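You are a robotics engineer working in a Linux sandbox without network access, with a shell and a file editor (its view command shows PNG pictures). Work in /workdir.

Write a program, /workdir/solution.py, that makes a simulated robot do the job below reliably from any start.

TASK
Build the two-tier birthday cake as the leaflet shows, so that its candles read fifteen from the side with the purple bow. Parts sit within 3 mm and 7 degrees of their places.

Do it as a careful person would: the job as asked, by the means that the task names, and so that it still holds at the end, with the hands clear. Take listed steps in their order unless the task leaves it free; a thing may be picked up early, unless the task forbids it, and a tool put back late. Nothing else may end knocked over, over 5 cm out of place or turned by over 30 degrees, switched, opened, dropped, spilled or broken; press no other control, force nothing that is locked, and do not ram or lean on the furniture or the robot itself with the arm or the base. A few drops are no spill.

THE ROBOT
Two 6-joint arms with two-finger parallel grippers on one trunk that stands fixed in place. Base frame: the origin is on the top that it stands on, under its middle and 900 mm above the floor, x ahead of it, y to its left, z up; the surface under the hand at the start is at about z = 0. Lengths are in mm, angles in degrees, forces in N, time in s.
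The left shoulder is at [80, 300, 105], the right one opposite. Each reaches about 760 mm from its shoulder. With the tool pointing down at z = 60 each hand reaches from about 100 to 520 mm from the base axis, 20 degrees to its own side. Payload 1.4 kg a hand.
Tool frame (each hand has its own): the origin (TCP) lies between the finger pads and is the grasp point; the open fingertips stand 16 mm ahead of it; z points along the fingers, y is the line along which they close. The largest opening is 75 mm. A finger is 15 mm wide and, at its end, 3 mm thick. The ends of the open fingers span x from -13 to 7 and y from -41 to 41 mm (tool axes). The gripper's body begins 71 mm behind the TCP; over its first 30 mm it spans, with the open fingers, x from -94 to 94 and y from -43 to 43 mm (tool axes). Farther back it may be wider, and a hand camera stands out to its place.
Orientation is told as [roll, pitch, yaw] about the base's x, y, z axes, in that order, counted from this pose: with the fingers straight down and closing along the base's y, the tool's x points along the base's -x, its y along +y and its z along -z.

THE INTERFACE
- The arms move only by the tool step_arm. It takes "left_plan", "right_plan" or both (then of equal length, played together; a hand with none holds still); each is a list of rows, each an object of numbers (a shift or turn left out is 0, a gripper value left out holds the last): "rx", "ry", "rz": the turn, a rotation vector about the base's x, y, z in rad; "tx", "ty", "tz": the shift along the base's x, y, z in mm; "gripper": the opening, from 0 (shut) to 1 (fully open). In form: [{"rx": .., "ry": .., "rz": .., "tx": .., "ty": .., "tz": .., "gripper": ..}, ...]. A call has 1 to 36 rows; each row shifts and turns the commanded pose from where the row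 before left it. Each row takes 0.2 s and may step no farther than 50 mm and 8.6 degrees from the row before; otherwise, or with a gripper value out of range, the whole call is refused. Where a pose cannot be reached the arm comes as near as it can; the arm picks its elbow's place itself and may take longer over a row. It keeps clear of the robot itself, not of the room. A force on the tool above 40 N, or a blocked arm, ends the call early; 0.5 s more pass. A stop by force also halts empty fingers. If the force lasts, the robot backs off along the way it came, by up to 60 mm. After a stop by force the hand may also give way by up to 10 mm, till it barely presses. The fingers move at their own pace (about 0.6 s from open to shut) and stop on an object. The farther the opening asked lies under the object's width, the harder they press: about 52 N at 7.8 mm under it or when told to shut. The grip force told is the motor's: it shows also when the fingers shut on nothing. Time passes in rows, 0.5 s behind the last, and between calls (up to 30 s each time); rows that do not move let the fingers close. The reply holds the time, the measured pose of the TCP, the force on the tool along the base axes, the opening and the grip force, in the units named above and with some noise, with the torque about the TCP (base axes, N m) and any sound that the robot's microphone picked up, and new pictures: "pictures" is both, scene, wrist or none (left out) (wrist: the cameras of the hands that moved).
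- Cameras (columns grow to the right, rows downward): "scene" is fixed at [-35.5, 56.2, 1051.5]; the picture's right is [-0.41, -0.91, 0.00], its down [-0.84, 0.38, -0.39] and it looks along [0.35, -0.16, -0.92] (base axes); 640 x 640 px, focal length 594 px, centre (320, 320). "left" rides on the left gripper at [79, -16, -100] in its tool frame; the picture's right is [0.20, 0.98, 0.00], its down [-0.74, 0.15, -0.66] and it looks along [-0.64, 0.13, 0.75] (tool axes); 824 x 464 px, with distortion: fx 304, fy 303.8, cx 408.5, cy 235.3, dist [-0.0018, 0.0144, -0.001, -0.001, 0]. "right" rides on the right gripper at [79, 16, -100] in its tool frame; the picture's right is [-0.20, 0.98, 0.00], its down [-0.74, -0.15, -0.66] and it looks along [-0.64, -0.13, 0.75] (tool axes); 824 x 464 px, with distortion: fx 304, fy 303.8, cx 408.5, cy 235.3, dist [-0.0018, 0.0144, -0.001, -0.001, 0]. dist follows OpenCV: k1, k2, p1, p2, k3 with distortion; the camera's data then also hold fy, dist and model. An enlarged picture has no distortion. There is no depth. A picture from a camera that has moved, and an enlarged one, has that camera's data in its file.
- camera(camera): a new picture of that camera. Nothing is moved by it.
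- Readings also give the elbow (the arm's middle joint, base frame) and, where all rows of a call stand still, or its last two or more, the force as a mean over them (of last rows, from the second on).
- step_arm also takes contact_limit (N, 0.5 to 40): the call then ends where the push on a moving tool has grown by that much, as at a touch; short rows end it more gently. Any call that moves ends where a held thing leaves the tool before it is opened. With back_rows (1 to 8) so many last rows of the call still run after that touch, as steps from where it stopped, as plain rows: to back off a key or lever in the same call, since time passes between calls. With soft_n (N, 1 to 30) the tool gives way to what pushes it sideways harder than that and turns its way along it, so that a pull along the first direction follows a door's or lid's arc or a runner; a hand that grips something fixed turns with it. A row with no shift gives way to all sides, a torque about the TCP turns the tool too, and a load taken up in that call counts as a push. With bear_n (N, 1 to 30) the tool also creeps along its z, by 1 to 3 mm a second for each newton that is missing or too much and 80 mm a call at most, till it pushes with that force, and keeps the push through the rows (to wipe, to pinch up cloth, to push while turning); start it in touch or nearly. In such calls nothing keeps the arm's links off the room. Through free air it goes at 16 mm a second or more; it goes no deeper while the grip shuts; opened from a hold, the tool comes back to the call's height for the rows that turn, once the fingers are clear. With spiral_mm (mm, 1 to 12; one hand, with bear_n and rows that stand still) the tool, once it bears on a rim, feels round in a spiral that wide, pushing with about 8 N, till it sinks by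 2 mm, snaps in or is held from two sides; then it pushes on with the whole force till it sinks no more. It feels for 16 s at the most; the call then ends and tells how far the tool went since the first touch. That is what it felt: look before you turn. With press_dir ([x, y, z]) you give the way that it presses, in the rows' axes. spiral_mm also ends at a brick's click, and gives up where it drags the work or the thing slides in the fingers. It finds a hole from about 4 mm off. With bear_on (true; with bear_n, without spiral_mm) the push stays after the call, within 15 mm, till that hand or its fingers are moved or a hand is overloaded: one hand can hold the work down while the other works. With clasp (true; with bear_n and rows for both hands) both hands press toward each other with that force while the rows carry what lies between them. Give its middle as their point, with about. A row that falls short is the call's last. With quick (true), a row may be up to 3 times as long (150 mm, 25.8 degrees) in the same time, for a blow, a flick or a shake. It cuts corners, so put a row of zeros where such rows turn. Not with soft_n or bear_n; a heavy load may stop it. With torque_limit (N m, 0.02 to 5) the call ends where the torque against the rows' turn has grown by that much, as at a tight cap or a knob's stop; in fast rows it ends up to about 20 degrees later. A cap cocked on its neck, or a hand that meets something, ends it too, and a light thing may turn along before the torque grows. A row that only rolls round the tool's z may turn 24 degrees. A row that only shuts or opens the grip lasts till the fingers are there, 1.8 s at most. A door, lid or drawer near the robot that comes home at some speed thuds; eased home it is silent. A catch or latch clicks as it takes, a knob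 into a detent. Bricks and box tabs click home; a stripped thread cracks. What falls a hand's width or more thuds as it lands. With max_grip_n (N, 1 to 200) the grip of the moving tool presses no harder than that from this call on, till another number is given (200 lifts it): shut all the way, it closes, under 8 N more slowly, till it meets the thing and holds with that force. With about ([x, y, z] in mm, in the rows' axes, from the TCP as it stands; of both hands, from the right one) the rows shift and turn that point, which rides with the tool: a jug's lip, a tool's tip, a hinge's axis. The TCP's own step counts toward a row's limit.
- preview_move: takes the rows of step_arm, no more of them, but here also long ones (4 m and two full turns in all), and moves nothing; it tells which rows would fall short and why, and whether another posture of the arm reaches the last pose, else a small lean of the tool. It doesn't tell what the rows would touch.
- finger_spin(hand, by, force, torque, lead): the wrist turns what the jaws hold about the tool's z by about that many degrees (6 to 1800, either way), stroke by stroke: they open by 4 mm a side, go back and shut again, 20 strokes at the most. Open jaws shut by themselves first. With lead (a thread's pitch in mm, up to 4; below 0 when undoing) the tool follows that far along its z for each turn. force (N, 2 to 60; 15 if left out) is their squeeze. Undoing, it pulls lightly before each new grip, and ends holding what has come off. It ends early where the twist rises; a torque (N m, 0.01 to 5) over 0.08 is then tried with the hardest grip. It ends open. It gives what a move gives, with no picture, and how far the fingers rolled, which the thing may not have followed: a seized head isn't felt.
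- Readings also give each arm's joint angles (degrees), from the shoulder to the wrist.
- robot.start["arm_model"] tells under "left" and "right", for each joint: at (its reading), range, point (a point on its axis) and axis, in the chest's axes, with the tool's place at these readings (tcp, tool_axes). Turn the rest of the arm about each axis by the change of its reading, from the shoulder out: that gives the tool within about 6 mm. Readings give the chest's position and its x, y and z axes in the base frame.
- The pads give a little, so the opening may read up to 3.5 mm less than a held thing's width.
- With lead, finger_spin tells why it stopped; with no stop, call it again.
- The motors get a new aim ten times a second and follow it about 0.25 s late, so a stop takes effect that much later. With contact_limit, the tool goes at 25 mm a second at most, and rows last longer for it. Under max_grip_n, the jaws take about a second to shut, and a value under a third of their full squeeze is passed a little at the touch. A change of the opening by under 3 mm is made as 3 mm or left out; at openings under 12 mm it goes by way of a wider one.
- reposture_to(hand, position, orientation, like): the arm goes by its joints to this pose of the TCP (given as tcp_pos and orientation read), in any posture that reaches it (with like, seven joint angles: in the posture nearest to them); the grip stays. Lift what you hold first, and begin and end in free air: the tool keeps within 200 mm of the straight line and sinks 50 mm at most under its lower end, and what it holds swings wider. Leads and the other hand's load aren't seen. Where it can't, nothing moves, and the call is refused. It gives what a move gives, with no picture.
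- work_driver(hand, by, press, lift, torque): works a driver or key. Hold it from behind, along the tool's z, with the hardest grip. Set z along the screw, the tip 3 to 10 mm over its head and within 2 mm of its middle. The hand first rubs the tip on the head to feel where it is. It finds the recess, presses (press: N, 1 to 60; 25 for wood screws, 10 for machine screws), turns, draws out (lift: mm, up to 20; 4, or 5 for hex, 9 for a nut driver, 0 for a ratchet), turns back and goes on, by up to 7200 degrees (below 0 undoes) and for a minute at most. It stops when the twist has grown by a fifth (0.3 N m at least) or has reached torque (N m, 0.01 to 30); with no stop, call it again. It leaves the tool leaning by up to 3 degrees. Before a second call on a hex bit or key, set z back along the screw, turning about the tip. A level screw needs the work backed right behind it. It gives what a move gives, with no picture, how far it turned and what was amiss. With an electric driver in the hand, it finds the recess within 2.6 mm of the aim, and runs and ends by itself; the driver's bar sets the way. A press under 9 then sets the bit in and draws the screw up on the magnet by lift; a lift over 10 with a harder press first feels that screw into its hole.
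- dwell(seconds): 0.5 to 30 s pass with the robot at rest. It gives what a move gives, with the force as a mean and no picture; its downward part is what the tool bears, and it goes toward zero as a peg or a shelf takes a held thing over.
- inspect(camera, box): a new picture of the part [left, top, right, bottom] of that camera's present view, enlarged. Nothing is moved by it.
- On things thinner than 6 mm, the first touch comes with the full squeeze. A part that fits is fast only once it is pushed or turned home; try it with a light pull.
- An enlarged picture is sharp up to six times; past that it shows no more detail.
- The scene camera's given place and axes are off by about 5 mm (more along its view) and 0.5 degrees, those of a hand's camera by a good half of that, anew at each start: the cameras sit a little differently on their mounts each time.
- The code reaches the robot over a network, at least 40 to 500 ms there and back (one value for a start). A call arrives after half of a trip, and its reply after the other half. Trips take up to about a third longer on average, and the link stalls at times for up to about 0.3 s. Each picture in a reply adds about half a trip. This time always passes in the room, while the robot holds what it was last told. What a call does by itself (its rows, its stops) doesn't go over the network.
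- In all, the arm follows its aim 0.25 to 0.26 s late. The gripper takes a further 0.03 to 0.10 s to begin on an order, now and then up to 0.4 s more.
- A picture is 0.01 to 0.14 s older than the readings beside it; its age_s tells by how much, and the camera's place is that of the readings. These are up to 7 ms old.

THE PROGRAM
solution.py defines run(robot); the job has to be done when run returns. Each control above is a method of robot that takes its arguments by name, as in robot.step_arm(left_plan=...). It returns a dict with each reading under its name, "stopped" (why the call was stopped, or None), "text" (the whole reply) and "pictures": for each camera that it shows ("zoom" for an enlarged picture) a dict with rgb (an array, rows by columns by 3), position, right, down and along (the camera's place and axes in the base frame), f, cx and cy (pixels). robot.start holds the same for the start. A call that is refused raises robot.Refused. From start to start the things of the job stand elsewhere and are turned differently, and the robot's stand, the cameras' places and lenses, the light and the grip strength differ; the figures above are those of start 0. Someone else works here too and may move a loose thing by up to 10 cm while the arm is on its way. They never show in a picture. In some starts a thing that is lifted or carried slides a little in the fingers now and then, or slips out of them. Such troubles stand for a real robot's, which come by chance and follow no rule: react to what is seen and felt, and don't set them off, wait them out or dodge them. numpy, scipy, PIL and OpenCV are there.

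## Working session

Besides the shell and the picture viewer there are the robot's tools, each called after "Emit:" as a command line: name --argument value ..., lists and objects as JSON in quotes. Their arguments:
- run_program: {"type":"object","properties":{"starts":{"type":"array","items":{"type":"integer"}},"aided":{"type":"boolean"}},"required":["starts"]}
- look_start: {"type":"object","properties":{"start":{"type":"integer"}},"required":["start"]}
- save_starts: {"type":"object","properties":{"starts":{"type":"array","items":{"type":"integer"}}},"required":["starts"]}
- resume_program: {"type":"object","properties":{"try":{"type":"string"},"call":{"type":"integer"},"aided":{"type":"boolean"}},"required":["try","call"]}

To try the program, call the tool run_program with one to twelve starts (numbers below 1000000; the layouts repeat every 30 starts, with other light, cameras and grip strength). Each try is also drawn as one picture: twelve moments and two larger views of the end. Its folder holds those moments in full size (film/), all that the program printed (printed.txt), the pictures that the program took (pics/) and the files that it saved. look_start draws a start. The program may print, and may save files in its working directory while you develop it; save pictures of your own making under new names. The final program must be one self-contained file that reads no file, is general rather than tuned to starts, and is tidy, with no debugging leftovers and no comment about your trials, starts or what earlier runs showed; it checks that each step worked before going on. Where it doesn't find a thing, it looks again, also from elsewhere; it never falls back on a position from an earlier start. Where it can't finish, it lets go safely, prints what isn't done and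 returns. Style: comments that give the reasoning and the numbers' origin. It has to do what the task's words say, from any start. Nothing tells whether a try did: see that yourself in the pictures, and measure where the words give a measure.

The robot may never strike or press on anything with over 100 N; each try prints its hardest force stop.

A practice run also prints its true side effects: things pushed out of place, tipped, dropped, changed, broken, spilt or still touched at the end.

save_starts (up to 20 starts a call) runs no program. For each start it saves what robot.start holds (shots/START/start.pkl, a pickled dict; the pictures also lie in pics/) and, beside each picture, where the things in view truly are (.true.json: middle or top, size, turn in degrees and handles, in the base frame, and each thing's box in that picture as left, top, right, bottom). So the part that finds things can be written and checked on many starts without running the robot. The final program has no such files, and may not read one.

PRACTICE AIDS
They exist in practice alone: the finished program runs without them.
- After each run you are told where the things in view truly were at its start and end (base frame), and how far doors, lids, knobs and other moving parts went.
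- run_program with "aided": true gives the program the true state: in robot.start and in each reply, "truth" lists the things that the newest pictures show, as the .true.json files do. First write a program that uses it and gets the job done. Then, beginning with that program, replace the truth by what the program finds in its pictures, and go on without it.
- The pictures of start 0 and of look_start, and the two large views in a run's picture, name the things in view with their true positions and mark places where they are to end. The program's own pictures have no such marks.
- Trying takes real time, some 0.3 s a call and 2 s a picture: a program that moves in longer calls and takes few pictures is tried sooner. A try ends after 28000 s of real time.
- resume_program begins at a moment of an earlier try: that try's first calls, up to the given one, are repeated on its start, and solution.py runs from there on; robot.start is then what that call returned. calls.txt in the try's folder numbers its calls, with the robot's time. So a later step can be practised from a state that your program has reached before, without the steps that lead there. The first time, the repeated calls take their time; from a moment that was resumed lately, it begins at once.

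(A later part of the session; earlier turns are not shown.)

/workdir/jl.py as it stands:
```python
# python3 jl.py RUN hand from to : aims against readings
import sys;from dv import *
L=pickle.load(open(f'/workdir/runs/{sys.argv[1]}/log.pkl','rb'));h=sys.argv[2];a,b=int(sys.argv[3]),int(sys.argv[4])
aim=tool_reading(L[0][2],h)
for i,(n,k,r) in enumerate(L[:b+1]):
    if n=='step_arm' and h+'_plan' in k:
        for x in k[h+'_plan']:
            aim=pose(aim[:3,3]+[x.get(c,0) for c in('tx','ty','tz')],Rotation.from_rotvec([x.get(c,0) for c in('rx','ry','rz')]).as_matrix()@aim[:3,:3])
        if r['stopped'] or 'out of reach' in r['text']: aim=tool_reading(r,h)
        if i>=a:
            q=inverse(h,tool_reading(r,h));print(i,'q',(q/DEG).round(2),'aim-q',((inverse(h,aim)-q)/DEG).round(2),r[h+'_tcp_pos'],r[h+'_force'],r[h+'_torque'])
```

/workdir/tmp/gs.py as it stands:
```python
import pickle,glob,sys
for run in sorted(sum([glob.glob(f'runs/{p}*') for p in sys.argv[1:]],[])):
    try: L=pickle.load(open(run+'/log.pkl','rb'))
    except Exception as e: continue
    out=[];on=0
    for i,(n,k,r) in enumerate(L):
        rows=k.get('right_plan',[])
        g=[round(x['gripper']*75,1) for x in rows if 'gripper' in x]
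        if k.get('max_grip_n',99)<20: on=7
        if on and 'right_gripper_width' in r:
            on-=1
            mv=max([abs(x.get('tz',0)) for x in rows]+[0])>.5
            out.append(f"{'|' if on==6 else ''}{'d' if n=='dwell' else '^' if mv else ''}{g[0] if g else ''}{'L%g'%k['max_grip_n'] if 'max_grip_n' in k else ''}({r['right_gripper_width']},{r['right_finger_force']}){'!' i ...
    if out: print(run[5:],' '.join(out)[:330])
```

```bash
cd /workdir && for d in runs/020_*; do echo "${d#runs/}"; grep -h SHUT $d/log.txt | sed 's/.*SHUT//' | cut -c1-150; done | head -90; for d in runs/024_*; do if grep -q "w12" $d/log.txt; then echo $d; grep -h SHUT $d/log.txt | sed 's/.*SHUT//' | cut -c1-150; fi; done
```

```text
020_start108
 0 ask 0 off 0.4 w0 16.5 max 5 [(11.5, 4.5), (11.2, 4.0), (11.2, 4.3), (11.2, 3.7), '|', (10.5, 6.7), (10.2, 5.4), (10.0, 8.3), (9.8, 7.7)] 
 1 ask 0 off -0.1 w0 15.8 max 6 [(9.8, 3.5), (9.8, 4.6), (10.0, 4.4), (10.0, 4.7), '|', (9.5, 9.4), (9.5, 8.7), (9.5, 8.1), (9.5, 7.9)] 
 2 ask 0 off 0.2 w0 15.5 max 5 [(10.0, 3.3), (10.0, 3.1), (10.0, 3.4), (10.0, 3.0), '|', (10.0, 9.5), (9.5, 7.5), (9.5, 7.1), (9.5, 7.6)] 
 3 ask 0 off 0.0 w0 16.5 max 6 [(10.5, 2.7), (10.5, 2.4), (10.5, 2.6), (10.5, 2.2), '|', (10.0, 7.5), (9.8, 6.8), (9.8, 6.7), (9.8, 6.3)] 
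 4 ask 0 off 0.4 w0 15.8 max 5 [(10.2, 3.8), (10.2, 4.0), (10.5, 3.7), (10.5, 4.1), '|', (10.0, 7.7), (9.8, 6.9), (9.8, 6.3), (9.5, 6.5)] 
 5 ask 0 off -0.6 w0 15.5 max 6 [(10.5, 4.9), (10.2, 4.1), (10.2, 4.2), (10.2, 4.5), '|', (10.0, 8.2), (9.8, 7.1), (9.5, 5.8), (9.5, 6.5)] 
 6 ask 0 off -0.8 w0 15.5 max 5 [(10.2, 3.1), (10.2, 3.5), (10.2, 3.0), (10.2, 3.2), '|', (9.8, 7.5), (9.8, 7.0), (9.5, 7.3), (9.5, 6.5)] 
 7 ask 0 off 0.3 w0 15.5 max 6 [(10.0, 3.6), (10.0, 3.4), (10.0, 3.2), (10.0, 3.2), '|', (9.8, 8.7), (9.5, 7.6), (9.5, 7.0), (9.5, 7.5)] 
 8 ask 0 off -0.4 w0 15.5 max 5 [(9.5, 31.8), (8.0, 25.5), (7.5, 21.2), (7.0, 20.2)] BAD
020_start109
 0 ask 8.5 off 0.8 w0 16.0 max 5 [(10.8, 3.6), (11.0, 4.1), (11.0, 3.8), (11.0, 4.1), '|', (10.1, 6.2), (10.1, 6.0), (9.9, 5.7), (9.9, 5.2)] 
 1 ask 8.5 off 0.9 w0 15.8 max 6 [(10.4, 3.3), (10.4, 2.9), (10.4, 3.2), (10.3, 3.0), '|', (9.7, 8.2), (9.7, 7.0), (9.5, 7.1), (9.5, 7.0)] 
 2 ask 8.5 off -0.1 w0 15.7 max 5 [(10.1, 2.9), (10.1, 3.0), (10.1, 3.4), (10.1, 3.2), '|', (9.7, 8.1), (9.5, 7.9), (9.5, 7.7), (9.4, 6.5)] 
 3 ask 8.5 off -1.1 w0 16.4 max 6 [(10.6, 2.8), (10.4, 2.4), (10.4, 2.3), (10.4, 2.4), '|', (10.1, 8.6), (9.7, 7.1), (9.5, 5.9), (9.5, 6.1)] 
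 4 ask 8.5 off 0.5 w0 16.6 max 5 [(10.6, 3.5), (10.6, 2.9), (10.6, 3.7), (10.6, 3.6), '|', (9.9, 6.9), (9.7, 5.7), (9.7, 5.6), (9.7, 5.8)] 
 5 ask 8.5 off 2.3 w0 15.7 max 6 [(10.1, 2.3), (10.1, 3.1), (10.3, 3.2), (10.3, 2.8), '|', (9.7, 8.1), (9.5, 7.3), (9.5, 7.3), (9.5, 7.1)] 
020_start110
 0 ask 0 off 0.6 w0 16.2 max 5 [(11.1, 4.4), (11.1, 4.7), (11.1, 4.0), (11.1, 4.4), '|', (10.0, 6.4), (9.9, 5.5), (9.9, 4.9), (9.9, 5.2)] 
 1 ask 0 off -0.0 w0 15.8 max 6 [(10.4, 3.5), (10.4, 3.1), (10.4, 2.8), (10.4, 2.7), '|', (9.9, 8.4), (9.5, 7.0), (9.5, 7.5), (9.5, 7.3)] 
 2 ask 0 off -1.0 w0 16.7 max 5 [(10.5, 2.0), (10.5, 2.6), (10.5, 1.9), (10.5, 2.2), '|', (9.9, 7.9), (9.7, 7.0), (9.7, 6.7), (9.5, 6.4)] 
 3 ask 0 off -0.6 w0 16.7 max 6 [(10.4, 5.9), (10.2, 4.6), (10.0, 5.0), (10.0, 4.0), '|', (9.5, 8.9), (9.5, 8.3), (9.5, 7.8), (9.4, 8.1)] 
 4 ask 0 off -0.7 w0 16.3 max 5 [(10.0, 4.0), (10.0, 3.9), (10.0, 4.0), (10.0, 3.9), '|', (9.5, 8.3), (9.4, 8.1), (9.4, 7.6), (9.4, 7.8)] 
 5 ask 0 off -0.2 w0 16.3 max 6 [(10.4, 2.9), (10.5, 3.3), (10.5, 3.1), (10.5, 2.8), '|', (9.9, 7.5), (9.7, 6.8), (9.5, 6.0), (9.5, 6.1)] 
 6 ask 0 off -0.9 w0 16.5 max 5 [(10.2, 6.1), (10.0, 5.3), (10.0, 4.3), (10.0, 4.2), '|', (9.5, 8.4), (9.4, 8.2), (9.4, 8.2), (9.4, 8.1)] 
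 7 ask 0 off -0.7 w0 16.3 max 6 [(11.2, 4.6), (9.7, 21.4), (9.2, 5.6), (9.2, 5.9), '|', (9.2, 6.4), (9.2, 6.4), (9.2, 6.5), (9.2, 6.8)] BAD
 8 ask 0 off 0.1 w0 16.2 max 5 [(10.0, 3.4), (10.0, 2.7), (10.0, 2.3), (10.0, 3.1), '|', (9.7, 10.1), (9.4, 7.6), (9.2, 7.0), (9.2, 6.5)] 
 9 ask 0 off 0.7 w0 16.2 max 6 [(10.0, 1.9), (10.0, 2.4), (10.0, 2.9), (10.0, 2.1), '|', (9.4, 8.1), (9.2, 7.5), (9.2, 7.2), (9.2, 6.6)] 
 10 ask 0 off 1.9 w0 16.2 max 5 [(10.2, 3.7), (10.0, 2.7), (10.0, 3.8), (10.2, 3.8), '|', (9.5, 7.6), (9.4, 6.7), (9.2, 6.5), (9.2, 6.1)] 
 11 ask 0 off 0.7 w0 16.2 max 6 [(10.0, 2.6), (10.0, 2.6), (10.0, 2.3), (10.0, 2.4), '|', (9.4, 8.3), (9.2, 7.0), (9.2, 6.8), (9.2, 6.8)] 
 12 ask 0 off -0.4 w0 16.2 max 5 [(9.5, 3.3), (9.5, 3.5), (9.5, 4.6), (9.5, 3.9), '|', (9.2, 9.1), (9.0, 8.0), (9.0, 8.1), (9.0, 7.9)] 
 13 ask 0 off 0.3 w0 16.0 max 6 [(9.9, 2.0), (10.0, 4.0), (10.0, 2.9), (10.0, 3.0), '|', (9.5, 9.9), (9.2, 7.5), (9.2, 6.4), (9.2, 6.4)] 
 14 ask 0 off 0.5 w0 16.2 max 5 [(9.9, 2.5), (9.9, 2.2), (10.0, 2.0), (10.0, 2.1), '|', (9.4, 8.2), (9.2, 7.5), (9.2, 7.1), (9.2, 6.5)] 
 15 ask 0 off -0.7 w0 16.2 max 6 [(10.2, 4.0), (10.2, 4.2), (10.2, 3.9), (10.0, 3.6), '|', (9.5, 8.9), (9.4, 7.1), (9.2, 6.4), (9.2, 6.8)] 
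 16 ask 0 off -1.7 w0 16.2 max 5 [(10.0, 2.8), (10.0, 2.6), (10.0, 2.8), (10.0, 2.4), '|', (9.4, 8.0), (9.2, 7.1), (9.2, 6.2), (9.2, 7.0)] 
 17 ask 0 off 0.3 w0 16.2 max 6 [(10.0, 3.6), (10.0, 3.1), (10.0, 3.0), (10.0, 2.8), '|', (9.4, 8.7), (9.2, 7.7), (9.2, 6.9), (9.2, 6.6)] 
 18 ask 0 off -0.9 w0 16.2 max 5 [(10.0, 2.9), (10.0, 2.6), (10.0, 2.1), (10.0, 2.6), '|', (9.4, 8.1), (9.2, 7.9), (9.2, 6.6), (9.2, 6.7)] 
 19 ask 0 off 1.0 w0 16.2 max 6 [(9.0, 2.1), (9.4, 3.6), (9.4, 4.2), (9.4, 4.4), '|', (9.0, 9.8), (8.8, 8.9), (8.8, 9.2), (8.8, 8.8)] 
 20 ask 0 off 0.9 w0 16.0 max 5 [(8.7, 31.0), (7.5, 24.5), (7.0, 20.1), (6.6, 18.9)] BAD
020_start111
 0 ask 8.5 off -0.1 w0 15.8 max 5 [(10.5, 5.7), (10.4, 4.7), (10.4, 4.3), (10.4, 5.0), '|', (9.9, 8.1), (9.9, 7.6), (9.9, 7.4), (9.7, 6.9)] 
 1 ask 8.5 off 0.3 w0 15.6 max 6 [(10.0, 2.5), (10.4, 3.6), (10.2, 3.8), (10.2, 3.4), '|', (9.7, 8.1), (9.5, 7.1), (9.5, 6.5), (9.5, 6.2)] 
 2 ask 8.5 off 0.2 w0 15.5 max 5 [(10.4, 16.7), (9.7, 3.1), (9.9, 3.7), (9.9, 3.9), '|', (9.5, 9.3), (9.4, 8.0), (9.4, 7.4), (9.4, 6.6)] 
020_start112
 0 ask 0 off 0.2 w0 16.6 max 5 [(11.2, 3.5), (11.2, 3.8), (11.2, 3.1), (11.2, 3.3), '|', (10.4, 6.0), (9.8, 8.6), (9.7, 7.3), (9.7, 6.8)] 
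 1 ask 0 off -0.2 w0 15.7 max 6 [(10.1, 2.7), (10.2, 2.9), (10.2, 3.4), (10.2, 3.4), '|', (9.8, 9.1), (9.6, 7.6), (9.6, 7.0), (9.6, 6.7)] 
 2 ask 0 off -0.8 w0 15.7 max 5 [(10.2, 2.8), (10.2, 3.3), (10.3, 2.5), (10.3, 3.1), '|', (9.8, 7.5), (9.6, 6.7), (9.6, 7.1), (9.6, 6.7)] 
 3 ask 0 off -0.2 w0 15.6 max 6 [(10.4, 3.1), (10.4, 3.7), (10.4, 3.2), (10.4, 3.5), '|', (10.1, 8.5), (9.8, 6.7), (9.7, 7.0), (9.7, 6.6)] 
 4 ask 0 off 0.4 w0 15.7 max 5 [(10.4, 4.5), (10.3, 4.3), (10.3, 3.0), (10.2, 3.9), '|', (9.8, 7.6), (9.6, 7.3), (9.6, 6.9), (9.6, 6.5)] 
 5 ask 0 off -0.2 w0 16.6 max 6 [(10.0, 3.3), (10.1, 3.2), (10.1, 3.4), (10.1, 3.6), '|', (9.8, 9.4), (9.6, 7.4), (9.6, 7.3), (9.6, 7.7)] 
 6 ask 0 off 1.2 w0 16.6 max 5 [(10.7, 3.3), (10.7, 2.9), (10.7, 2.6), (10.7, 2.8), '|', (10.3, 8.5), (10.0, 7.0), (9.8, 6.3), (9.8, 5.4)] 
 7 ask 0 off 0.6 w0 15.8 max 6 [(10.2, 3.4), (10.2, 3.2), (10.2, 3.4), (10.2, 3.1), '|', (9.8, 8.4), (9.6, 7.8), (9.6, 6.9), (9.6, 6.7)] 
 8 ask 0 off 0.2 w0 16.6 max 5 [(10.7, 2.8), (10.7, 1.8), (10.7, 2.1), (10.7, 1.9), '|', (10.3, 8.7), (10.0, 6.4), (9.8, 6.0), (9.8, 6.1)] 
 9 ask 0 off 1.2 w0 15.8 max 6 [(10.3, 2.5), (10.3, 2.9), (10.3, 3.2), (10.4, 3.0), '|', (9.8, 7.8), (9.7, 7.6), (9.7, 6.5), (9.7, 6.3)] 
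 10 ask 0 off -1.3 w0 15.7 max 5 [(10.4, 4.4), (10.3, 3.6), (10.3, 3.9), (10.3, 3.7), '|', (10.0, 8.5), (9.7, 7.1), (9.6, 6.4), (9.6, 7.0)] 
 11 ask 0 off -0.6 w0 16.6 max 6 [(11.0, 8.4), (10.6, 5.9), (10.3, 4.7), (10.2, 4.2), '|', (9.1, 23.7), (8.2, 19.7), (7.7, 17.0), (7.0, 8.2)] BAD
020_start113
 0 ask 8.5 off -0.6 w0 16.0 max 5 [(10.5, 3.2), (10.5, 2.7), (10.5, 2.5), (10.5, 2.6), '|', (9.9, 8.5), (9.7, 7.8), (9.7, 6.4), (9.7, 7.0)] 
 1 ask 8.5 off -0.3 w0 15.6 max 6 [(9.4, 3.0), (9.5, 4.5), (9.7, 5.0), (9.7, 5.1), '|', (9.7, 4.6), (9.7, 4.9), (9.7, 5.0), (9.7, 5.0)] 
020_start114
 0 ask 0 off 0.1 w0 15.9 max 5 [(11.2, 7.0), (10.8, 5.2), (10.7, 3.8), (10.7, 3.3), '|', (8.8, 19.0), (8.1, 47.8), (7.4, 8.1), (7.5, 8.6)] BAD
020_start115
020_start116
 0 ask 0 off -0.7 w0 16.0 max 5 [(10.4, 3.0), (10.4, 2.8), (10.4, 2.5), (10.4, 2.7), '|', (9.9, 7.4), (9.5, 7.8), (9.5, 6.8), (9.5, 6.2)] 
 1 ask 0 off -0.2 w0 16.7 max 6 [(10.4, 4.2), (10.4, 4.3), (10.4, 3.5), (10.2, 3.8), '|', (9.9, 8.3), (9.5, 7.7), (9.5, 7.3), (9.5, 6.8)] 
 2 ask 0 off 0.7 w0 16.5 max 5 [(9.0, 2.1), (8.7, 4.5), (8.7, 5.3), (8.8, 5.5), '|', (8.5, 9.1), (8.3, 8.3), (8.3, 8.8), (8.3, 7.8)] 
 3 ask 0 off -0.0 w0 16.3 max 6 [(10.0, 6.9), (9.7, 4.9), (9.5, 3.6), (8.0, 27.2)] BAD
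020_start117
 0 ask 8.5 off 1.0 w0 15.5 max 5 [(10.4, 4.1), (10.4, 4.2), (10.4, 3.5), (10.4, 4.0), '|', (10.1, 8.1), (9.7, 6.8), (9.7, 7.0), (9.7, 7.1)] 
 1 ask 8.5 off -0.0 w0 15.8 max 6 [(10.4, 3.3), (10.4, 3.2), (10.4, 3.2), (10.4, 3.0), '|', (10.1, 7.5), (9.7, 7.3), (9.7, 7.1), (9.7, 6.7)] 
 2 ask 8.5 off -0.3 w0 15.5 max 5 [(10.1, 3.1), (10.1, 3.5), (10.4, 2.7), (10.4, 2.8), '|', (9.7, 7.1), (9.7, 7.0), (9.7, 7.0), (9.7, 6.9)] 
 3 ask 8.5 off 0.5 w0 15.5 max 6 [(10.1, 3.3), (10.1, 2.6), (10.1, 3.1), (10.4, 3.6), '|', (9.7, 7.8), (9.7, 6.9), (9.7, 6.6), (9.7, 6.5)] 
 4 ask 8.5 off -0.5 w0 15.5 max 5 [(10.4, 3.3), (10.4, 2.4), (10.4, 2.8), (10.4, 3.1), '|', (10.1, 7.6), (9.7, 6.7), (9.7, 6.7), (9.7, 6.2)] 
 5 ask 8.5 off -0.1 w0 15.8 max 6 [(10.1, 3.4), (10.4, 3.5), (10.4, 3.2), (10.4, 4.0), '|', (10.1, 7.9), (9.7, 6.6), (9.7, 6.5), (9.7, 6.3)] 
 6 ask 8.5 off -1.5 w0 16.6 max 5 [(10.8, 2.5), (10.8, 2.6), (10.8, 2.5), (10.8, 2.1), '|', (10.1, 7.1), (10.1, 6.6), (10.1, 5.6), (9.7, 8.3)] 
020_start118
 0 ask 0 off 1.2 w0 16.0 max 5 [(8.8, 26.3), (8.0, 21.5), (7.2, 18.7), (7.2, 16.7)] BAD
020_start119
 0 ask 8.5 off 1.6 w0 15.7 max 5 [(10.5, 3.9), (10.5, 4.1), (10.5, 4.5), (10.8, 4.1), '|', (10.1, 7.8), (9.8, 6.7), (9.8, 6.5), (9.8, 6.3)] 
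 1 ask 8.5 off 1.0 w0 15.7 max 6 [(9.4, 3.1), (9.4, 4.9), (9.4, 5.1), (9.4, 5.1), '|', (9.4, 5.4), (9.4, 4.5), (9.4, 5.4), (9.4, 5.5)] 
runs/024_start120
 w0 16.0 ask 8.5 max 200: 10.8/21.1(0.9) 9.4/8.3 9.2/7.9 9.2/8.0 9.2/8.4
! w0 16.2 ask 8.5 max 200: 10.7/23.4(1.0) 8.1/52.0 6.1/52.0
runs/024_start124
 w0 16.0 ask 8.5 max 200: 10.4/20.6(1.0) 8.9/7.9 8.9/8.5 8.9/8.2 8.9/8.1
! w0 16.0 ask 8.5 max 200: 10.1/21.9(0.9) 7.0/53.5
runs/024_start128
! w0 16.5 ask 8.5 max 200: 9.4/16.0(2.0) 9.2/8.7 7.0/56.2
runs/024_start132
 w0 16.5 ask 8.5 max 200: 10.7/21.3(1.3) 9.3/8.7 9.3/8.4 9.3/8.3 9.3/8.0
 w0 16.2 ask 8.5 max 200: 10.4/20.2(1.2) 9.0/8.5 9.0/8.9 9.0/8.8 9.0/8.6
! w0 16.2 ask 8.5 max 200: 10.1/20.7(1.4) 7.0/50.7
```

```bash
cd /workdir && ls runs/026_start30 | head -30; cat runs/026_start30/printed.txt | tail -5; grep -l broken runs/*/*.txt | head; python3 tmp/gs.py 011 012 013 014 015 016 017 018 019 | cut -c1-200
```

```text
calls.txt
ck110.pkl
ck153.pkl
ck194.pkl
ck263.pkl
ck282.pkl
ck424.pkl
ck528.pkl
ck70.pkl
crops
film
film.png
log.pkl
log.txt
pics
printed.txt
solution.py
    if LOG.t>T_CAP: raise TimeoutError('time cap')
                    ^^^^^^^^^^^^^^^^^^^^^^^^^^^^^^
TimeoutError: time cap

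 | setbacks 3
012_start0 |0.0L3(10.8,3.3) |0.0L3(10.8,2.9) ^(0.0,26.0)!
012_start1 |0.0L4(11.0,4.4) |0.0L4(11.0,3.5) ^(10.9,3.5) (10.9,3.3) ^(0.0,16.4)!
012_start10 |0.0L11(9.6,7.5) |0.0L11(9.6,7.5) ^(9.6,7.3) (9.6,8.2) ^(9.6,7.5) ^(9.6,7.4) ^(9.6,7.4) (9.6,7.1)
012_start11 |0.0L16(9.4,11.9) |0.0L16(7.8,33.2) ^(5.9,16.9) (5.9,16.3) ^(5.9,16.8) ^(5.9,16.6) ^(5.9,15.8) (5.9,16.3)
012_start32 |0.0L5(11.3,4.6) |0.0L5(11.3,4.3) ^(0.0,28.0)!
012_start5 |0.0L6(10.7,5.2) |0.0L6(10.4,3.9) ^(9.9,3.7) (9.9,3.3) ^(9.9,3.6) ^(9.9,3.7) ^(9.9,4.3) (9.9,4.0)
012_start6 |0.0L7(10.5,6.3) |0.0L7(10.2,4.3) ^(10.2,4.5) (10.2,4.8) ^(10.2,5.0) ^(10.2,3.6) ^(10.2,3.5) (10.2,4.6)
012_start9 |0.0L8.5(10.4,6.0) |0.0L8.5(10.1,4.8) ^(10.1,4.2) (10.1,5.1) ^(10.1,4.6) ^(10.1,4.6) ^(10.1,4.6) (10.1,4.9)
013_start1 |0.0L12(9.7,10.8) ^(9.2,8.6) (9.1,8.3) ^(8.9,7.3) (8.9,6.9) (8.9,7.0) (8.9,7.2)
013_start5 |0.0L13.5(9.9,10.7) ^(9.1,35.7) (7.5,27.2) ^(6.0,11.4) (6.0,11.2) (6.0,11.6) (6.0,11.2)
013_start6 |0.0L15(9.3,13.3) ^(8.7,10.7) (8.7,10.9) ^(8.7,10.1) (8.7,10.3) (8.7,10.4) (8.7,10.5)
014_start53 |8.0L9.5(9.2,22.9) ^(8.3,0.1)!
014_start56 |7.5L7.8(9.4,5.4) ^(9.4,5.7) (9.4,5.2) ^(9.4,5.5) ^(9.4,5.6) (9.4,5.2) ^(9.4,5.5) |7.5L7.8(9.6,16.7) ^(9.1,6.1) (9.2,6.4) (9.2,6.0) (9.2,6.7) (9.2,6.2) (9.2,5.3)
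014_start58 |7.0L9.5(10.1,6.6) ^(9.9,5.5) (9.9,5.3) ^(9.9,4.8) (9.9,5.5) ^(9.9,5.4) ^(9.9,5.6) |7.0L9.5(9.3,18.4) ^(8.6,8.6) (8.6,9.0) (8.6,8.7) (8.6,9.1) (8.6,9.0) (8.6,9.1)
014_start59 |0.0L7.8(10.1,20.0) ^(9.4,4.7) (9.6,5.9) ^(9.6,5.4) ^(9.6,5.5) (9.6,5.7) ^(9.6,6.1)
015_start60 |0.0L5(10.2,2.4) (10.2,3.5) (10.2,3.0) (10.2,3.8) (10.2,3.5) (10.2,3.6) ^(10.2,3.2) |0.0L6(10.2,29.3) (10.2,4.8) (10.2,4.1) (10.2,4.6) (10.2,4.6) (10.2,5.1) ^(9.9,3.9) |0.0L7(11.2,17.4) (1
015_start63 |0.0L4(10.9,2.2) (10.9,2.3) (10.9,2.3) (10.9,2.1) (10.9,1.9) (10.9,2.1) ^(11.2,3.0) |0.0L5.5(8.3,20.0) (6.1,47.1) (5.8,6.2) (6.1,6.7) (6.1,6.6) (6.1,6.7) ^(6.1,6.7) |0.0L6.5(5.8,3.6) (5.8,
015_start64 |0.0L5(10.7,4.3) (10.9,4.7) (10.9,4.4) (10.9,4.4) (11.1,5.7) (10.9,5.3) ^(10.5,3.0) |0.0L6(10.4,4.8) (10.4,4.4) (10.4,4.3) (10.4,5.0) (10.4,4.6) (10.4,4.5) ^(10.0,3.2) |0.0L7(9.9,5.7) (9.9
015_start66 |9.0L6(10.1,3.6) (10.1,4.0) (10.1,4.1) (10.1,4.6) (10.1,4.0) (10.1,4.7) ^(10.1,3.5) |8.5L6.5(10.5,3.4) (10.5,3.2) (10.5,3.4) (10.5,4.0) (10.5,3.6) (10.5,4.0) ^(10.1,5.0) |8.0L7(10.1,4.9) (
015_start67 |0.0L4(10.8,2.9) (10.8,3.0) (10.8,3.2) (10.8,3.4) (10.8,3.1) (10.8,3.4) ^(10.8,3.4) |0.0L5.5(11.2,7.8) (10.8,5.1) (10.5,4.1) (10.5,3.3) (10.5,3.3) (9.4,25.1) ^(8.0,6.3) |0.0L6.5(8.4,20.6) 
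015_start68 |0.0L5(10.3,4.1) (10.3,4.2) (10.3,3.9) (10.3,4.0) (10.3,4.6) (10.3,4.3) ^(10.1,2.6) |0.0L6(10.1,3.9) (10.1,4.2) (10.3,4.2) (10.3,4.9) (10.3,5.4) (10.3,5.1) ^(10.1,3.8) |0.0L7(10.1,3.7) (10
015_start70 |9.0L6(9.8,3.3) (10.1,3.9) (10.1,3.7) (10.1,4.1) (10.1,3.7) (10.1,4.1) ^(10.1,4.0) |8.5L6.5(10.5,2.1) (10.9,4.1) (10.9,4.0) (10.9,4.0) (10.5,4.0) (10.5,3.7) ^(10.5,3.0) |8.0L7(9.4,3.2) (9.
015_start71 |0.0L4(11.2,5.9) (10.9,3.8) (10.9,4.0) (10.9,3.7) (10.9,3.4) (10.9,3.5) ^(10.3,3.5) |0.0L5.5(11.4,5.0) (11.1,3.3) (9.6,19.1) (9.1,4.3) (9.2,5.5) (9.2,5.1) ^(9.2,5.2) |0.0L6.5(9.4,21.7) (8.
015_start74 |9.0L6(10.4,4.4) (10.5,4.1) (10.5,4.6) (10.4,4.0) (10.5,4.7) (10.4,3.6) ^(10.4,3.3) |8.5L6.5(10.4,4.0) (10.4,4.3) (10.5,4.3) (10.5,4.6) (10.5,3.9) (10.5,4.1) ^(10.4,2.7) |8.0L7(10.0,5.6) (
016_start66 |8.5L7.9(10.9,5.1) (10.5,3.9) (10.5,3.6) (10.5,3.6) ^(10.1,4.4) ^(10.1,5.8) ^(9.8,4.4) |8.1L7.9(10.5,5.8) (10.1,4.6) (10.1,3.6) (10.1,3.7) ^(10.1,5.0) ^(9.8,4.8) ^(9.8,3.9) |8.1L7.9(10.9,7
016_start72 |8.9L7(10.1,5.4) (9.9,5.5) (9.9,4.9) (9.9,4.5) L200(9.9,4.4) (9.9,5.5) (9.9,4.8) |8.7L7(10.7,7.3) (10.4,4.9) (10.1,4.7) (10.1,4.1) L200(9.9,8.2) (9.6,7.1) (9.6,7.1) |8.5L7(9.9,5.6) (9.9,5.
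016_start73 |8.5L7(10.1,2.8) (10.1,3.5) (10.1,3.9) (10.1,4.4) |L8.5(10.4,5.0) (10.4,4.9) (10.4,5.2) (10.4,5.2) (10.4,5.1) ^(10.1,5.5) ^(9.7,4.4) |8.5L7(10.1,3.3) (10.1,3.8) (10.1,3.4) (10.1,3.5) |L10(
016_start75 |8.3L6(10.6,2.9) (10.6,3.8) (10.6,3.6) (10.6,3.1) |L7.9(10.6,3.9) (10.6,4.3) (10.6,3.8) (10.6,5.0) (10.2,5.0) ^(10.2,3.7) ^(9.9,3.1) |7.6L6(10.2,2.6) (10.6,4.4) (10.2,4.2) (10.6,4.7) |L7.9
016_start76 |8.9L7(10.9,15.8) (10.7,3.9) (10.7,3.9) (10.7,4.6) L200(9.6,10.8) (9.6,5.4) (9.6,5.6) |8.7L7(10.7,16.9) (10.1,4.8) (10.1,5.2) (10.1,5.4) L200(9.5,4.8) (9.6,5.5) (9.6,6.1) |8.5L7(10.3,16.6)
016_start77 |8.5L7(10.5,6.5) (10.2,5.3) (10.2,5.5) (10.2,5.2) |L8.5(10.2,4.9) (10.2,4.8) (10.2,4.0) (10.2,4.5) (10.2,4.1) ^(9.6,8.5) ^(9.6,7.1) |8.5L7(9.9,3.4) (9.9,4.6) (9.9,4.6) (9.9,4.7) |L10(9.6,8
016_start78 |8.5L7.9(9.9,7.5) (9.7,6.7) (9.7,6.2) (9.7,6.2) ^(9.7,6.1) ^(9.7,6.0) ^(9.7,6.1) |8.1L7.9(10.1,7.0) (9.7,6.3) (9.7,6.3) (9.7,6.4) ^(9.7,6.0) ^(9.7,5.8) ^(9.7,6.6) |8.1L7.9(10.3,5.7) (10.1,
016_start79 |8.3L6(10.6,3.3) (10.6,3.4) (10.6,3.6) (10.6,3.9) |L7.9(10.6,3.6) (10.6,4.1) (10.6,3.8) (10.6,4.0) (10.6,3.7) ^(10.3,4.5) ^(10.3,3.7) |7.6L6(10.3,4.3) (10.6,4.9) (10.6,4.8) (10.6,4.7) |L7.
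016_start80 |8.9L7(10.8,18.6) (10.2,4.0) (10.2,4.2) (10.2,5.3) L200(9.6,8.2) (9.6,7.6) (9.6,7.1) |8.7L7(10.2,3.2) (10.2,3.2) (10.2,3.8) (10.2,3.4) L200(9.6,8.6) (9.6,7.3) (9.6,7.5) |8.5L7(9.9,4.2) (9.
016_start82 |8.5L7.9(11.1,8.0) (10.8,6.3) (10.5,5.0) (9.3,22.5) ^(9.3,0.0)! ^(9.3,0.2) 26.0L200(26.1,0.1) |8.1L7.9(9.9,7.0) (9.6,5.7) (8.1,27.4) (7.8,28.4)! ^(8.4,4.9) 26.0L200(26.4,0.3) ^(26.4,0.0) |
016_start83 |8.3L6(10.3,4.2) (10.3,4.7) (10.5,5.2) (10.5,5.7) |L7.9(10.5,4.8) (10.5,5.6) (10.5,5.4) (10.5,5.0) (10.5,5.7) ^(10.1,5.6) ^(9.9,4.2) |7.6L6(10.5,4.3) (10.3,4.1) (10.5,4.9) (10.5,5.0) |L7.9
017_start85 |8.7L7(10.8,28.2) d(10.3,3.0) |L9.5(9.8,8.8) d(9.6,7.5) ^(9.6,6.4) (9.6,6.3) (9.6,6.6) ^(9.6,6.7) (9.6,6.5)
017_start87 |8.7L7(10.8,4.9) d(10.3,4.0) |L9.5(10.0,8.7) d(9.7,6.8) ^(9.7,6.2) (9.7,6.5) ^(9.7,6.3) (9.7,6.6) (9.7,6.7) |8.7L7(11.3,4.3) d(9.7,5.1) |L9.5(9.7,4.7) d(9.7,5.2) ^(9.7,4.7) (9.7,4.8) ^(9.7
017_start88 |8.7L7(11.3,4.3) d(9.8,4.4) |L9.5(9.8,4.7) d(9.8,5.5) ^(9.8,5.1) (9.8,4.8) ^(9.8,5.0) (9.8,5.1) (9.8,4.6) |8.7L7(10.9,5.5) d(9.4,6.0) |L9.5(9.4,4.7) d(9.4,5.0) ^(9.4,4.4) (9.4,4.0) ^(9.4,4
017_start89 |8.7L7(9.9,7.9) d(9.5,6.4) |L9.5(9.5,5.6) d(9.5,5.7) ^(9.5,6.0) (9.5,5.8) (9.5,5.9) ^(9.5,5.4) ^(9.5,5.9) |8.7L7(11.2,5.9) d(8.5,29.6) |L9.5(8.8,7.4) d(8.5,5.6) ^(8.5,5.8)! (8.5,5.4) ^(8.5
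017_start90 |8.7L7(10.1,37.7) d(9.9,4.2) |L9.5(9.7,8.9) d(9.5,7.6) ^(9.5,7.6) (9.5,6.9) ^(9.5,7.1) (9.5,6.7) (9.5,6.9)
017_start94 |8.7L7(10.5,37.0) d(10.3,3.2) |L9.5(9.9,8.5) d(9.7,7.1) ^(9.7,7.0) (9.7,7.2) (9.7,7.0) (9.7,7.0) ^(9.7,7.0) |8.7L7(10.7,4.7) d(10.5,3.1) |L9.5(10.1,8.0) d(9.7,6.8) ^(9.7,6.1) (9.7,6.1) (9.
017_start95 |8.7L7(11.2,4.2) d(15.4,0.1) |L9.5(9.0,0.0)! 26.0(26.0,0.1) ^(26.0,0.0) ^26.0(26.0,0.0) (26.0,0.1) 26.0(26.0,0.0) ^(26.0,0.1)
019_start100 |8.7L4(10.1,3.7) (10.3,4.1) (10.4,4.6) (10.4,5.0) |L9.5(10.4,5.1) (10.4,5.2) (10.5,4.8) (10.5,4.9) 24.0L200(24.4,0.0) ^(24.4,0.0) ^(24.4,0.0) |8.7L6(10.5,18.7) (10.0,4.0) (10.0,4.1) (10.0
019_start101 |8.7L6(10.5,2.2) (10.5,2.7) (10.5,2.7) (10.5,3.2) |L9.5(10.0,9.0) (9.9,7.2) (9.7,6.9) (9.7,7.0) 24.0L200(23.6,0.0) ^(23.6,0.1) 15.5L200(15.6,0.0) |8.7L6(10.2,2.4) (10.4,3.0) (10.4,3.5) (1
019_start102 |8.7L6(10.5,16.2) (10.1,4.8) (10.1,4.8) (10.1,4.5) |L9.5(9.4,7.3) (9.4,6.5) (9.4,7.1) (9.4,6.9) 24.0L200(24.5,0.0) ^(24.5,0.0) 15.1L200(15.4,0.0) |8.7L7(10.1,3.7) (10.1,3.2) (10.1,3.1) (1
019_start103 |8.7L7(10.1,4.3) (10.1,3.5) (10.1,3.0) (10.1,3.7) |L9.5(9.7,9.1) (9.4,7.7) (9.4,8.0) (9.4,7.4) 24.0L200(24.6,0.0) ^(24.6,0.1) 15.8L200(15.4,0.0) |8.7L4(10.6,45.9) (10.3,4.5) (10.1,3.9) (1
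019_start104 |8.7L4(10.5,4.3) (10.8,5.8) (10.8,5.3) (10.5,4.5) |L9.5(9.9,6.3) (9.9,5.7) (9.6,5.6) (9.6,5.9) 24.0L200(23.7,0.1) ^(23.7,0.1) 14.9L200(14.7,0.2) |8.7L6(11.4,4.1) (10.2,17.3) (9.9,4.0) (9.
019_start105 |8.7L6(10.8,2.4) (10.8,2.7) (10.8,2.0) (10.8,1.9) |L9.5(10.4,8.7) (10.0,6.9) (9.6,5.9) (9.6,6.1) 24.0L200(24.0,0.0) ^(24.0,0.0) 15.4L200(16.0,0.0) |8.7L6(10.0,3.3) (10.0,3.4) (10.0,3.4) (
019_start106 |8.7L6(11.6,4.9) (9.9,19.0) (7.3,51.6)! 24.0L200(23.8,0.1) ^(23.8,0.1) 13.8L200(13.9,0.0) |7.2L7(7.6,22.6) (7.9,5.9)! 24.0L200(23.8,0.0) ^(23.8,0.0) 13.4L200(13.9,0.1) |7.2L4(7.6,22.6) (7
019_start107 |8.7L7(10.4,6.9) (10.1,6.1) (9.9,5.1) (9.9,5.3) |L9.5(9.9,4.5) (9.9,4.2) (9.9,4.3) (9.9,4.9) 24.0L200(23.8,0.1) ^(23.8,0.0) 15.7L200(15.8,0.2) |8.7L4(10.4,3.3) (10.4,2.6) (10.4,2.9) (10.4
019_start96 |8.7L4(10.1,3.7) (10.1,3.3) (10.1,3.5) (10.4,4.6) |L9.5(9.7,7.7) (9.7,6.2) (9.7,7.2) (9.7,7.1) 24.0L200(23.8,0.1) ^(23.8,0.0) ^(23.8,0.2) |8.7L6(10.1,3.2) (10.1,3.3) (10.1,3.3) (10.1,3.2) 
019_start97 |8.7L6(10.1,4.2) (10.1,4.1) (10.1,4.0) (10.3,4.5) |L9.5(9.7,8.1) (9.7,7.5) (9.5,7.1) (9.5,7.2) 24.0L200(24.5,0.1) ^(24.5,0.0) 16.0L200(16.5,0.1) |8.7L6(10.3,4.6) (10.1,4.3) (10.1,3.8) (10.
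019_start98 |8.7L6(10.5,4.3) (10.8,3.6) (10.8,4.2) (10.8,4.7) |L9.5(9.9,6.1) (9.9,5.7) (9.9,5.9) (9.9,5.6) 24.0L200(23.9,0.1) ^(23.9,0.0) 15.1L200(14.9,0.1) |8.7L7(11.5,3.9) (9.9,18.1) (9.6,3.4) (9.6,
019_start99 |8.7L7(10.1,2.4) (10.1,2.4) (10.1,3.5) (10.1,2.9) |L9.5(9.6,8.6) (9.6,8.2) (9.6,7.5) (9.6,6.7) 24.0L200(24.5,0.1) ^(24.5,0.1) 16.0L200(16.6,0.1) |8.7L4(11.3,5.0) (11.0,2.5) (10.8,2.7) (11.
```

```bash
cd /workdir; sleep 8; python3 jl.py 026_start35 right 378 457 | cut -c1-175
```

```text
378 q [ 32.07 -10.35  88.85  74.4    0.19  -0.42] aim-q [ 0.07  0.26 -0.81 -2.84 -0.48 -0.39] [289.0, -155.5, 238.6] [-1.0, -1.4, -3.2] [0.0, 0.05, 0.05]
380 q [ 29.51 -11.25  91.98  71.48   3.88   1.85] aim-q [-0.86 -1.48 -0.09 -3.13  1.6   0.79] [293.1, -156.8, 230.0] [1.9, 2.4, -0.4] [-0.09, 0.06, -0.06]
382 q [ 29.39 -11.27  92.07  71.43   4.18   2.05] aim-q [-0.74 -1.47 -0.18 -3.08  1.3   0.6 ] [293.0, -156.7, 229.7] [1.4, 1.7, -0.7] [-0.05, 0.07, 0.02]
383 q [ 29.34 -11.2   92.1   71.24   4.25   2.18] aim-q [-0.05  0.24 -0.82 -2.79  0.37  0.07] [293.8, -156.4, 229.5] [-0.4, 1.0, -2.7] [-0.03, 0.03, -0.03]
384 q [ 29.61 -10.81  92.2   70.83   4.07   2.03] aim-q [-0.31  0.03 -1.12 -2.9   0.5   0.22] [295.3, -154.5, 227.7] [-0.8, -1.7, -3.8] [-0.05, 0.06, 0.02]
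385 q [ 29.65 -10.8   92.17  70.78   4.09   2.43] aim-q [-0.05 -0.63 -1.05 -2.94  0.23  0.62] [295.6, -154.4, 227.9] [0.6, -0.5, -3.6] [-0.02, 0.11, -0.02]
386 q [ 29.65 -10.8   92.17  70.78   4.09   2.43] aim-q [-0.   -0.83 -1.1  -2.91  0.24  0.76] [295.6, -154.4, 227.9] [0.9, -1.1, -3.1] [0.01, 0.08, -0.02]
387 q [ 29.69 -10.81  92.17  70.78   4.07   2.4 ] aim-q [-0.03 -0.88 -1.12 -2.91  0.25  0.85] [295.5, -154.3, 227.9] [0.5, 0.0, -3.8] [-0.02, 0.11, -0.01]
388 q [ 29.68 -10.87  92.24  70.69   4.11   2.85] aim-q [ 0.01 -0.85 -1.18 -2.83  0.18  0.52] [295.7, -154.5, 227.9] [1.3, -1.0, -3.2] [-0.02, 0.09, -0.02]
389 q [ 29.44 -10.8   92.15  70.78   4.11   2.09] aim-q [-0.33 -0.98 -1.02 -2.97  0.25 -0.51] [296.0, -155.0, 228.0] [-0.7, -0.3, -4.6] [-0.01, 0.04, 0.04]
390 q [ 29.42 -10.8   92.15  70.78   4.21   2.1 ] aim-q [-0.09 -0.92 -1.11 -2.9   0.13 -0.19] [295.9, -154.8, 228.0] [0.1, -0.3, -3.6] [-0.05, 0.1, 0.02]
391 q [29.47 -9.68 91.99 70.73  4.26  2.08] aim-q [-0.08  1.07 -0.92 -0.93  0.21 -0.03] [298.3, -153.0, 223.9] [-3.3, -1.2, -2.1] [-0.15, -0.07, -0.01]
393 q [29.54 -9.44 91.86 70.81  4.12  2.02] aim-q [-0.15  0.83 -0.79 -1.02  0.35  0.03] [298.7, -152.8, 223.4] [-3.0, -1.4, -2.6] [-0.08, -0.08, -0.04]
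395 q [29.45 -8.87 90.35 73.55  4.15  2.04] aim-q [ 0.02 -0.04 -2.39 -0.6   0.24 -0.02] [293.4, -156.2, 225.6] [-3.3, -0.9, -8.2] [-0.01, -0.12, 0.0]
397 q [29.31 -9.33 90.01 73.07  4.82  3.67] aim-q [-0.54 -1.99 -1.66 -3.42  1.18  0.6 ] [295.0, -155.3, 230.0] [-0.2, -0.1, -7.3] [-0.05, 0.07, -0.03]
399 q [29.35 -9.36 89.89 73.01  4.81  3.63] aim-q [-0.57 -1.96 -1.54 -3.36  1.18  0.64] [295.3, -154.9, 230.8] [-0.4, 0.9, -6.6] [-0.1, 0.06, 0.0]
400 q [29.4  -8.34 89.76 73.01  4.75  3.44] aim-q [-0.15 -0.49 -1.22 -2.72  0.54 -0.73] [297.4, -153.5, 226.9] [-1.2, -0.5, -6.3] [-0.03, 0.02, 0.03]
401 q [29.53 -8.87 89.74 72.95  4.74  3.12] aim-q [-0.16 -1.53 -1.15 -2.55  0.34 -0.54] [296.2, -153.2, 229.5] [1.1, 1.0, -2.6] [-0.07, 0.05, 0.06]
402 q [29.65 -8.84 89.71 72.96  4.66  3.37] aim-q [-0.13 -1.15 -1.07 -2.55  0.36  0.73] [296.2, -153.0, 229.5] [1.9, 0.6, -4.2] [-0.02, 0.09, -0.04]
403 q [28.98 -8.86 89.79 72.94  5.39  3.44] aim-q [-0.43 -0.96 -1.18 -2.49  1.    0.13] [296.7, -154.1, 229.3] [0.4, 1.0, -3.3] [-0.06, 0.06, -0.04]
404 q [29.12 -8.94 89.85 72.88  5.36  3.75] aim-q [-0.26 -0.87 -1.14 -2.5   0.55  0.5 ] [296.5, -153.8, 229.4] [0.2, 0.1, -3.8] [-0.05, 0.05, 0.0]
405 q [29.1  -8.92 89.83 72.9   5.46  3.96] aim-q [-0.01 -0.94 -1.07 -2.57  0.26  0.51] [296.5, -153.8, 229.4] [-0.3, 0.1, -4.0] [0.01, 0.07, -0.03]
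406 q [29.17 -8.91 89.8  72.93  5.47  3.99] aim-q [-0.08 -0.93 -1.05 -2.58  0.31  0.14] [296.3, -153.5, 229.5] [0.5, 0.2, -3.2] [0.0, 0.09, -0.01]
407 q [28.78 -8.9  89.82 72.87  5.43  3.7 ] aim-q [-0.28 -0.94 -1.1  -2.49  0.36 -0.64] [297.4, -154.9, 229.4] [0.2, 1.4, -3.7] [-0.04, 0.04, 0.02]
408 q [28.92 -7.82 89.6  72.9   5.41  3.6 ] aim-q [-0.24  0.95 -0.84 -0.95  0.33 -0.08] [299.4, -153.0, 225.6] [-2.2, 0.8, 0.9] [-0.11, -0.02, 0.0]
410 q [28.98 -7.77 89.59 72.77  5.43  3.64] aim-q [-0.3   0.9  -0.83 -0.82  0.31 -0.12] [299.8, -152.4, 225.6] [-1.7, 0.3, 0.6] [-0.13, 0.01, 0.01]
412 q [28.92 -7.51 88.71 75.19  5.5   3.65] aim-q [-0.07 -0.15 -2.6  -0.54  0.26 -0.16] [293.5, -156.0, 226.4] [-3.6, -1.4, -9.0] [-0.03, -0.04, 0.03]
414 q [29.42 -7.27 88.03 75.21  4.73  4.09] aim-q [ 0.18  0.4  -3.08 -1.84 -0.22  0.66] [295.4, -155.1, 228.6] [-2.7, -2.1, -8.1] [0.01, 0.11, -0.01]
416 q [29.48 -7.18 87.88 75.26  4.61  4.04] aim-q [ 0.13  0.32 -2.93 -1.9  -0.1   0.71] [295.7, -155.0, 228.9] [-2.4, -2.1, -7.9] [0.0, 0.09, -0.03]
417 q [29.49 -7.02 87.95 75.2   4.61  3.39] aim-q [ 0.08  0.36 -3.08 -0.78  0.06 -0.38] [295.8, -154.3, 227.9] [-2.4, -1.9, -7.6] [0.0, 0.0, 0.06]
418 q [29.51 -6.28 86.87 75.35  4.65  3.46] aim-q [ 0.01 -0.14 -2.42 -0.77  0.15  0.6 ] [298.8, -152.4, 229.9] [-3.1, -2.0, -7.8] [0.05, -0.03, -0.02]
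419 q [29.45 -5.17 86.85 75.27  4.72  3.55] aim-q [ 0.07  1.14 -1.45 -0.37  0.18  0.08] [301.3, -151.2, 225.0] [-2.5, -0.7, -2.2] [-0.12, -0.03, 0.0]
421 q [29.52 -4.87 86.7  75.21  4.58  3.49] aim-q [ 0.01  0.84 -1.3  -0.31  0.32  0.14] [302.4, -150.6, 224.4] [-2.3, -1.3, -1.3] [-0.17, -0.03, -0.01]
423 q [29.39 -4.41 84.66 77.89  4.63  3.54] aim-q [ 0.09  0.05 -2.43 -0.31  0.22  0.16] [298.2, -153.6, 230.0] [-2.2, -0.9, -9.0] [0.05, -0.01, -0.06]
425 q [29.63 -3.91 83.63 79.56  3.96  3.06] aim-q [ 0.51  0.21 -2.54 -0.15 -0.38 -0.69] [295.4, -155.6, 231.3] [-2.7, -3.8, -8.0] [0.08, -0.03, 0.07]
427 q [29.71 -3.85 83.51 79.71  3.79  2.89] aim-q [ 0.44  0.16 -2.42 -0.3  -0.21 -0.52] [295.2, -155.7, 231.5] [-3.0, -3.1, -8.3] [0.05, -0.03, 0.01]
428 q [29.48 -3.49 83.45 79.29  3.97  2.55] aim-q [ 0.33 -0.09 -1.38 -2.54 -0.15 -0.88] [297.7, -154.7, 230.5] [-1.3, -0.7, -4.7] [-0.04, 0.06, 0.02]
429 q [29.45 -3.51 83.46 78.88  3.98  2.01] aim-q [ 0.06 -0.66 -1.14 -2.1   0.17 -0.72] [299.0, -153.6, 230.9] [-1.1, -0.7, -4.8] [-0.01, 0.06, 0.04]
430 q [29.48 -3.51 83.43 78.9   3.97  1.98] aim-q [-0.02 -0.86 -1.02 -2.12  0.24 -0.19] [298.9, -153.5, 231.0] [0.1, -0.7, -5.5] [0.0, 0.02, 0.03]
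431 q [29.47 -3.49 83.42 78.9   3.97  1.99] aim-q [ 0.01 -0.94 -1.   -2.1   0.24 -0.07] [299.0, -153.5, 231.0] [0.5, 0.0, -6.0] [-0.04, 0.05, 0.02]
432 q [29.47 -3.58 83.49 78.81  3.98  1.99] aim-q [ 0.   -0.85 -1.09 -2.    0.24 -0.02] [299.0, -153.5, 231.1] [-0.7, -0.7, -4.5] [-0.01, 0.08, -0.02]
433 q [29.47 -3.58 83.49 78.81  3.98  1.99] aim-q [ 0.   -0.94 -1.01 -2.06  0.25 -0.01] [299.0, -153.5, 231.1] [-1.0, 0.4, -4.9] [0.03, 0.07, -0.02]
434 q [29.47 -3.57 83.46 78.83  3.98  1.99] aim-q [ 0.   -0.95 -0.97 -2.09  0.25 -0.  ] [299.0, -153.5, 231.2] [-0.5, -0.2, -4.9] [0.0, 0.07, -0.01]
435 q [29.54 -3.54 83.43 78.83  3.85  1.92] aim-q [-0.07 -0.97 -0.98 -2.05  0.37  0.07] [299.1, -153.4, 231.2] [-0.2, 0.0, -5.2] [0.01, 0.06, 0.01]
436 q [29.74 -2.07 83.26 78.82  3.97  1.84] aim-q [-0.21  1.04 -0.81 -0.71  0.12  0.08] [301.5, -150.4, 225.3] [-2.2, -0.4, -2.9] [-0.1, -0.03, 0.0]
438 q [29.76 -2.01 83.28 78.44  3.98  1.83] aim-q [-0.22  0.98 -0.83 -0.33  0.12  0.1 ] [302.9, -149.5, 225.2] [-0.9, -0.4, 0.5] [-0.07, -0.02, 0.0]
440 q [29.72 -1.36 81.   81.07  4.02  1.78] aim-q [-0.01 -0.2  -1.92 -0.35  0.24  0.1 ] [299.4, -151.5, 231.2] [-2.8, -0.9, -7.0] [0.03, -0.02, 0.0]
442 q [29.51 -1.34 80.75 82.45  3.64  1.04] aim-q [-0.28 -0.15 -2.24 -0.29 -0.41 -0.61] [295.7, -155.4, 231.4] [-2.4, -1.3, -7.1] [0.06, -0.02, 0.02]
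444 q [29.45 -1.38 80.73 82.41  3.6   0.91] aim-q [-0.21 -0.11 -2.22 -0.24 -0.37 -0.48] [296.0, -155.6, 231.7] [-3.0, -0.7, -8.4] [0.05, 0.0, 0.04]
445 q [29.6  -1.08 80.64 82.06  3.59  0.28] aim-q [-0.26 -0.13 -1.3  -2.39  0.05 -0.38] [297.4, -153.4, 231.0] [-1.1, -0.9, -6.3] [-0.06, 0.07, 0.02]
446 q [29.5  -1.17 80.71 81.68  3.63  0.38] aim-q [-0.51 -0.6  -1.17 -1.93  0.16 -0.26] [298.7, -153.2, 231.3] [0.2, 1.2, -3.2] [-0.04, 0.07, 0.03]
447 q [29.47 -1.22 80.77 81.56  3.61  0.31] aim-q [-0.68 -0.83 -1.07 -1.87  0.26  0.02] [299.0, -153.2, 231.3] [0.4, 1.1, -3.4] [-0.02, 0.07, 0.04]
448 q [29.08 -1.18 80.71 81.59  3.64  0.4 ] aim-q [-0.51 -0.96 -0.92 -1.95  0.22 -0.11] [300.1, -154.8, 231.4] [1.0, 1.6, -3.9] [-0.01, 0.04, 0.05]
449 q [29.2  -2.12 82.34 80.9   3.63  0.38] aim-q [-0.28 -1.74  0.06 -2.24  0.26  0.02] [297.1, -155.8, 228.5] [3.1, 0.9, -1.8] [-0.04, 0.1, 0.02]
450 q [29.16 -2.19 82.25 80.87  3.74  0.42] aim-q [-0.01 -2.02 -0.53 -2.52  0.14 -0.04] [297.2, -155.6, 229.3] [0.2, 0.9, -4.0] [-0.05, 0.09, -0.01]
451 q [29.26 -2.25 82.29 80.79  3.65  0.42] aim-q [-0.11 -2.02 -0.92 -2.36  0.35  0.78] [297.2, -155.4, 229.4] [1.3, 0.2, -4.0] [-0.02, 0.08, 0.0]
452 q [29.28 -2.4  82.36 80.7   3.74  0.97] aim-q [-0.03 -1.97 -1.02 -2.31  0.16  0.36] [297.1, -155.5, 229.8] [1.4, 0.3, -4.8] [-0.05, 0.09, -0.01]
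453 q [29.43 -1.07 82.16 80.75  3.47  0.83] aim-q [-0.15  0.89 -0.75 -0.7   0.52  0.29] [299.8, -153.9, 224.6] [-0.5, -0.6, 1.1] [-0.06, -0.01, 0.02]
455 q [29.43 -1.07 82.2  80.72  3.47  0.83] aim-q [-0.15  0.9  -0.79 -0.67  0.52  0.29] [299.8, -153.9, 224.5] [-1.1, -0.2, 1.2] [-0.12, 0.04, -0.02]
456 q [29.5  -1.09 82.21 80.73  3.38  0.86] aim-q [-0.07  0.16 -0.14 -0.15  0.1   0.02] [299.7, -153.9, 224.5] [0.7, 0.0, 2.2] [-0.12, -0.01, -0.02]
457 q [29.51 -1.12 82.26 80.7   3.38  0.85] aim-q [-0.08  0.19 -0.19 -0.12  0.1   0.03] [299.6, -153.9, 224.4] [0.6, 0.6, 1.5] [-0.02, 0.01, 0.01]
```

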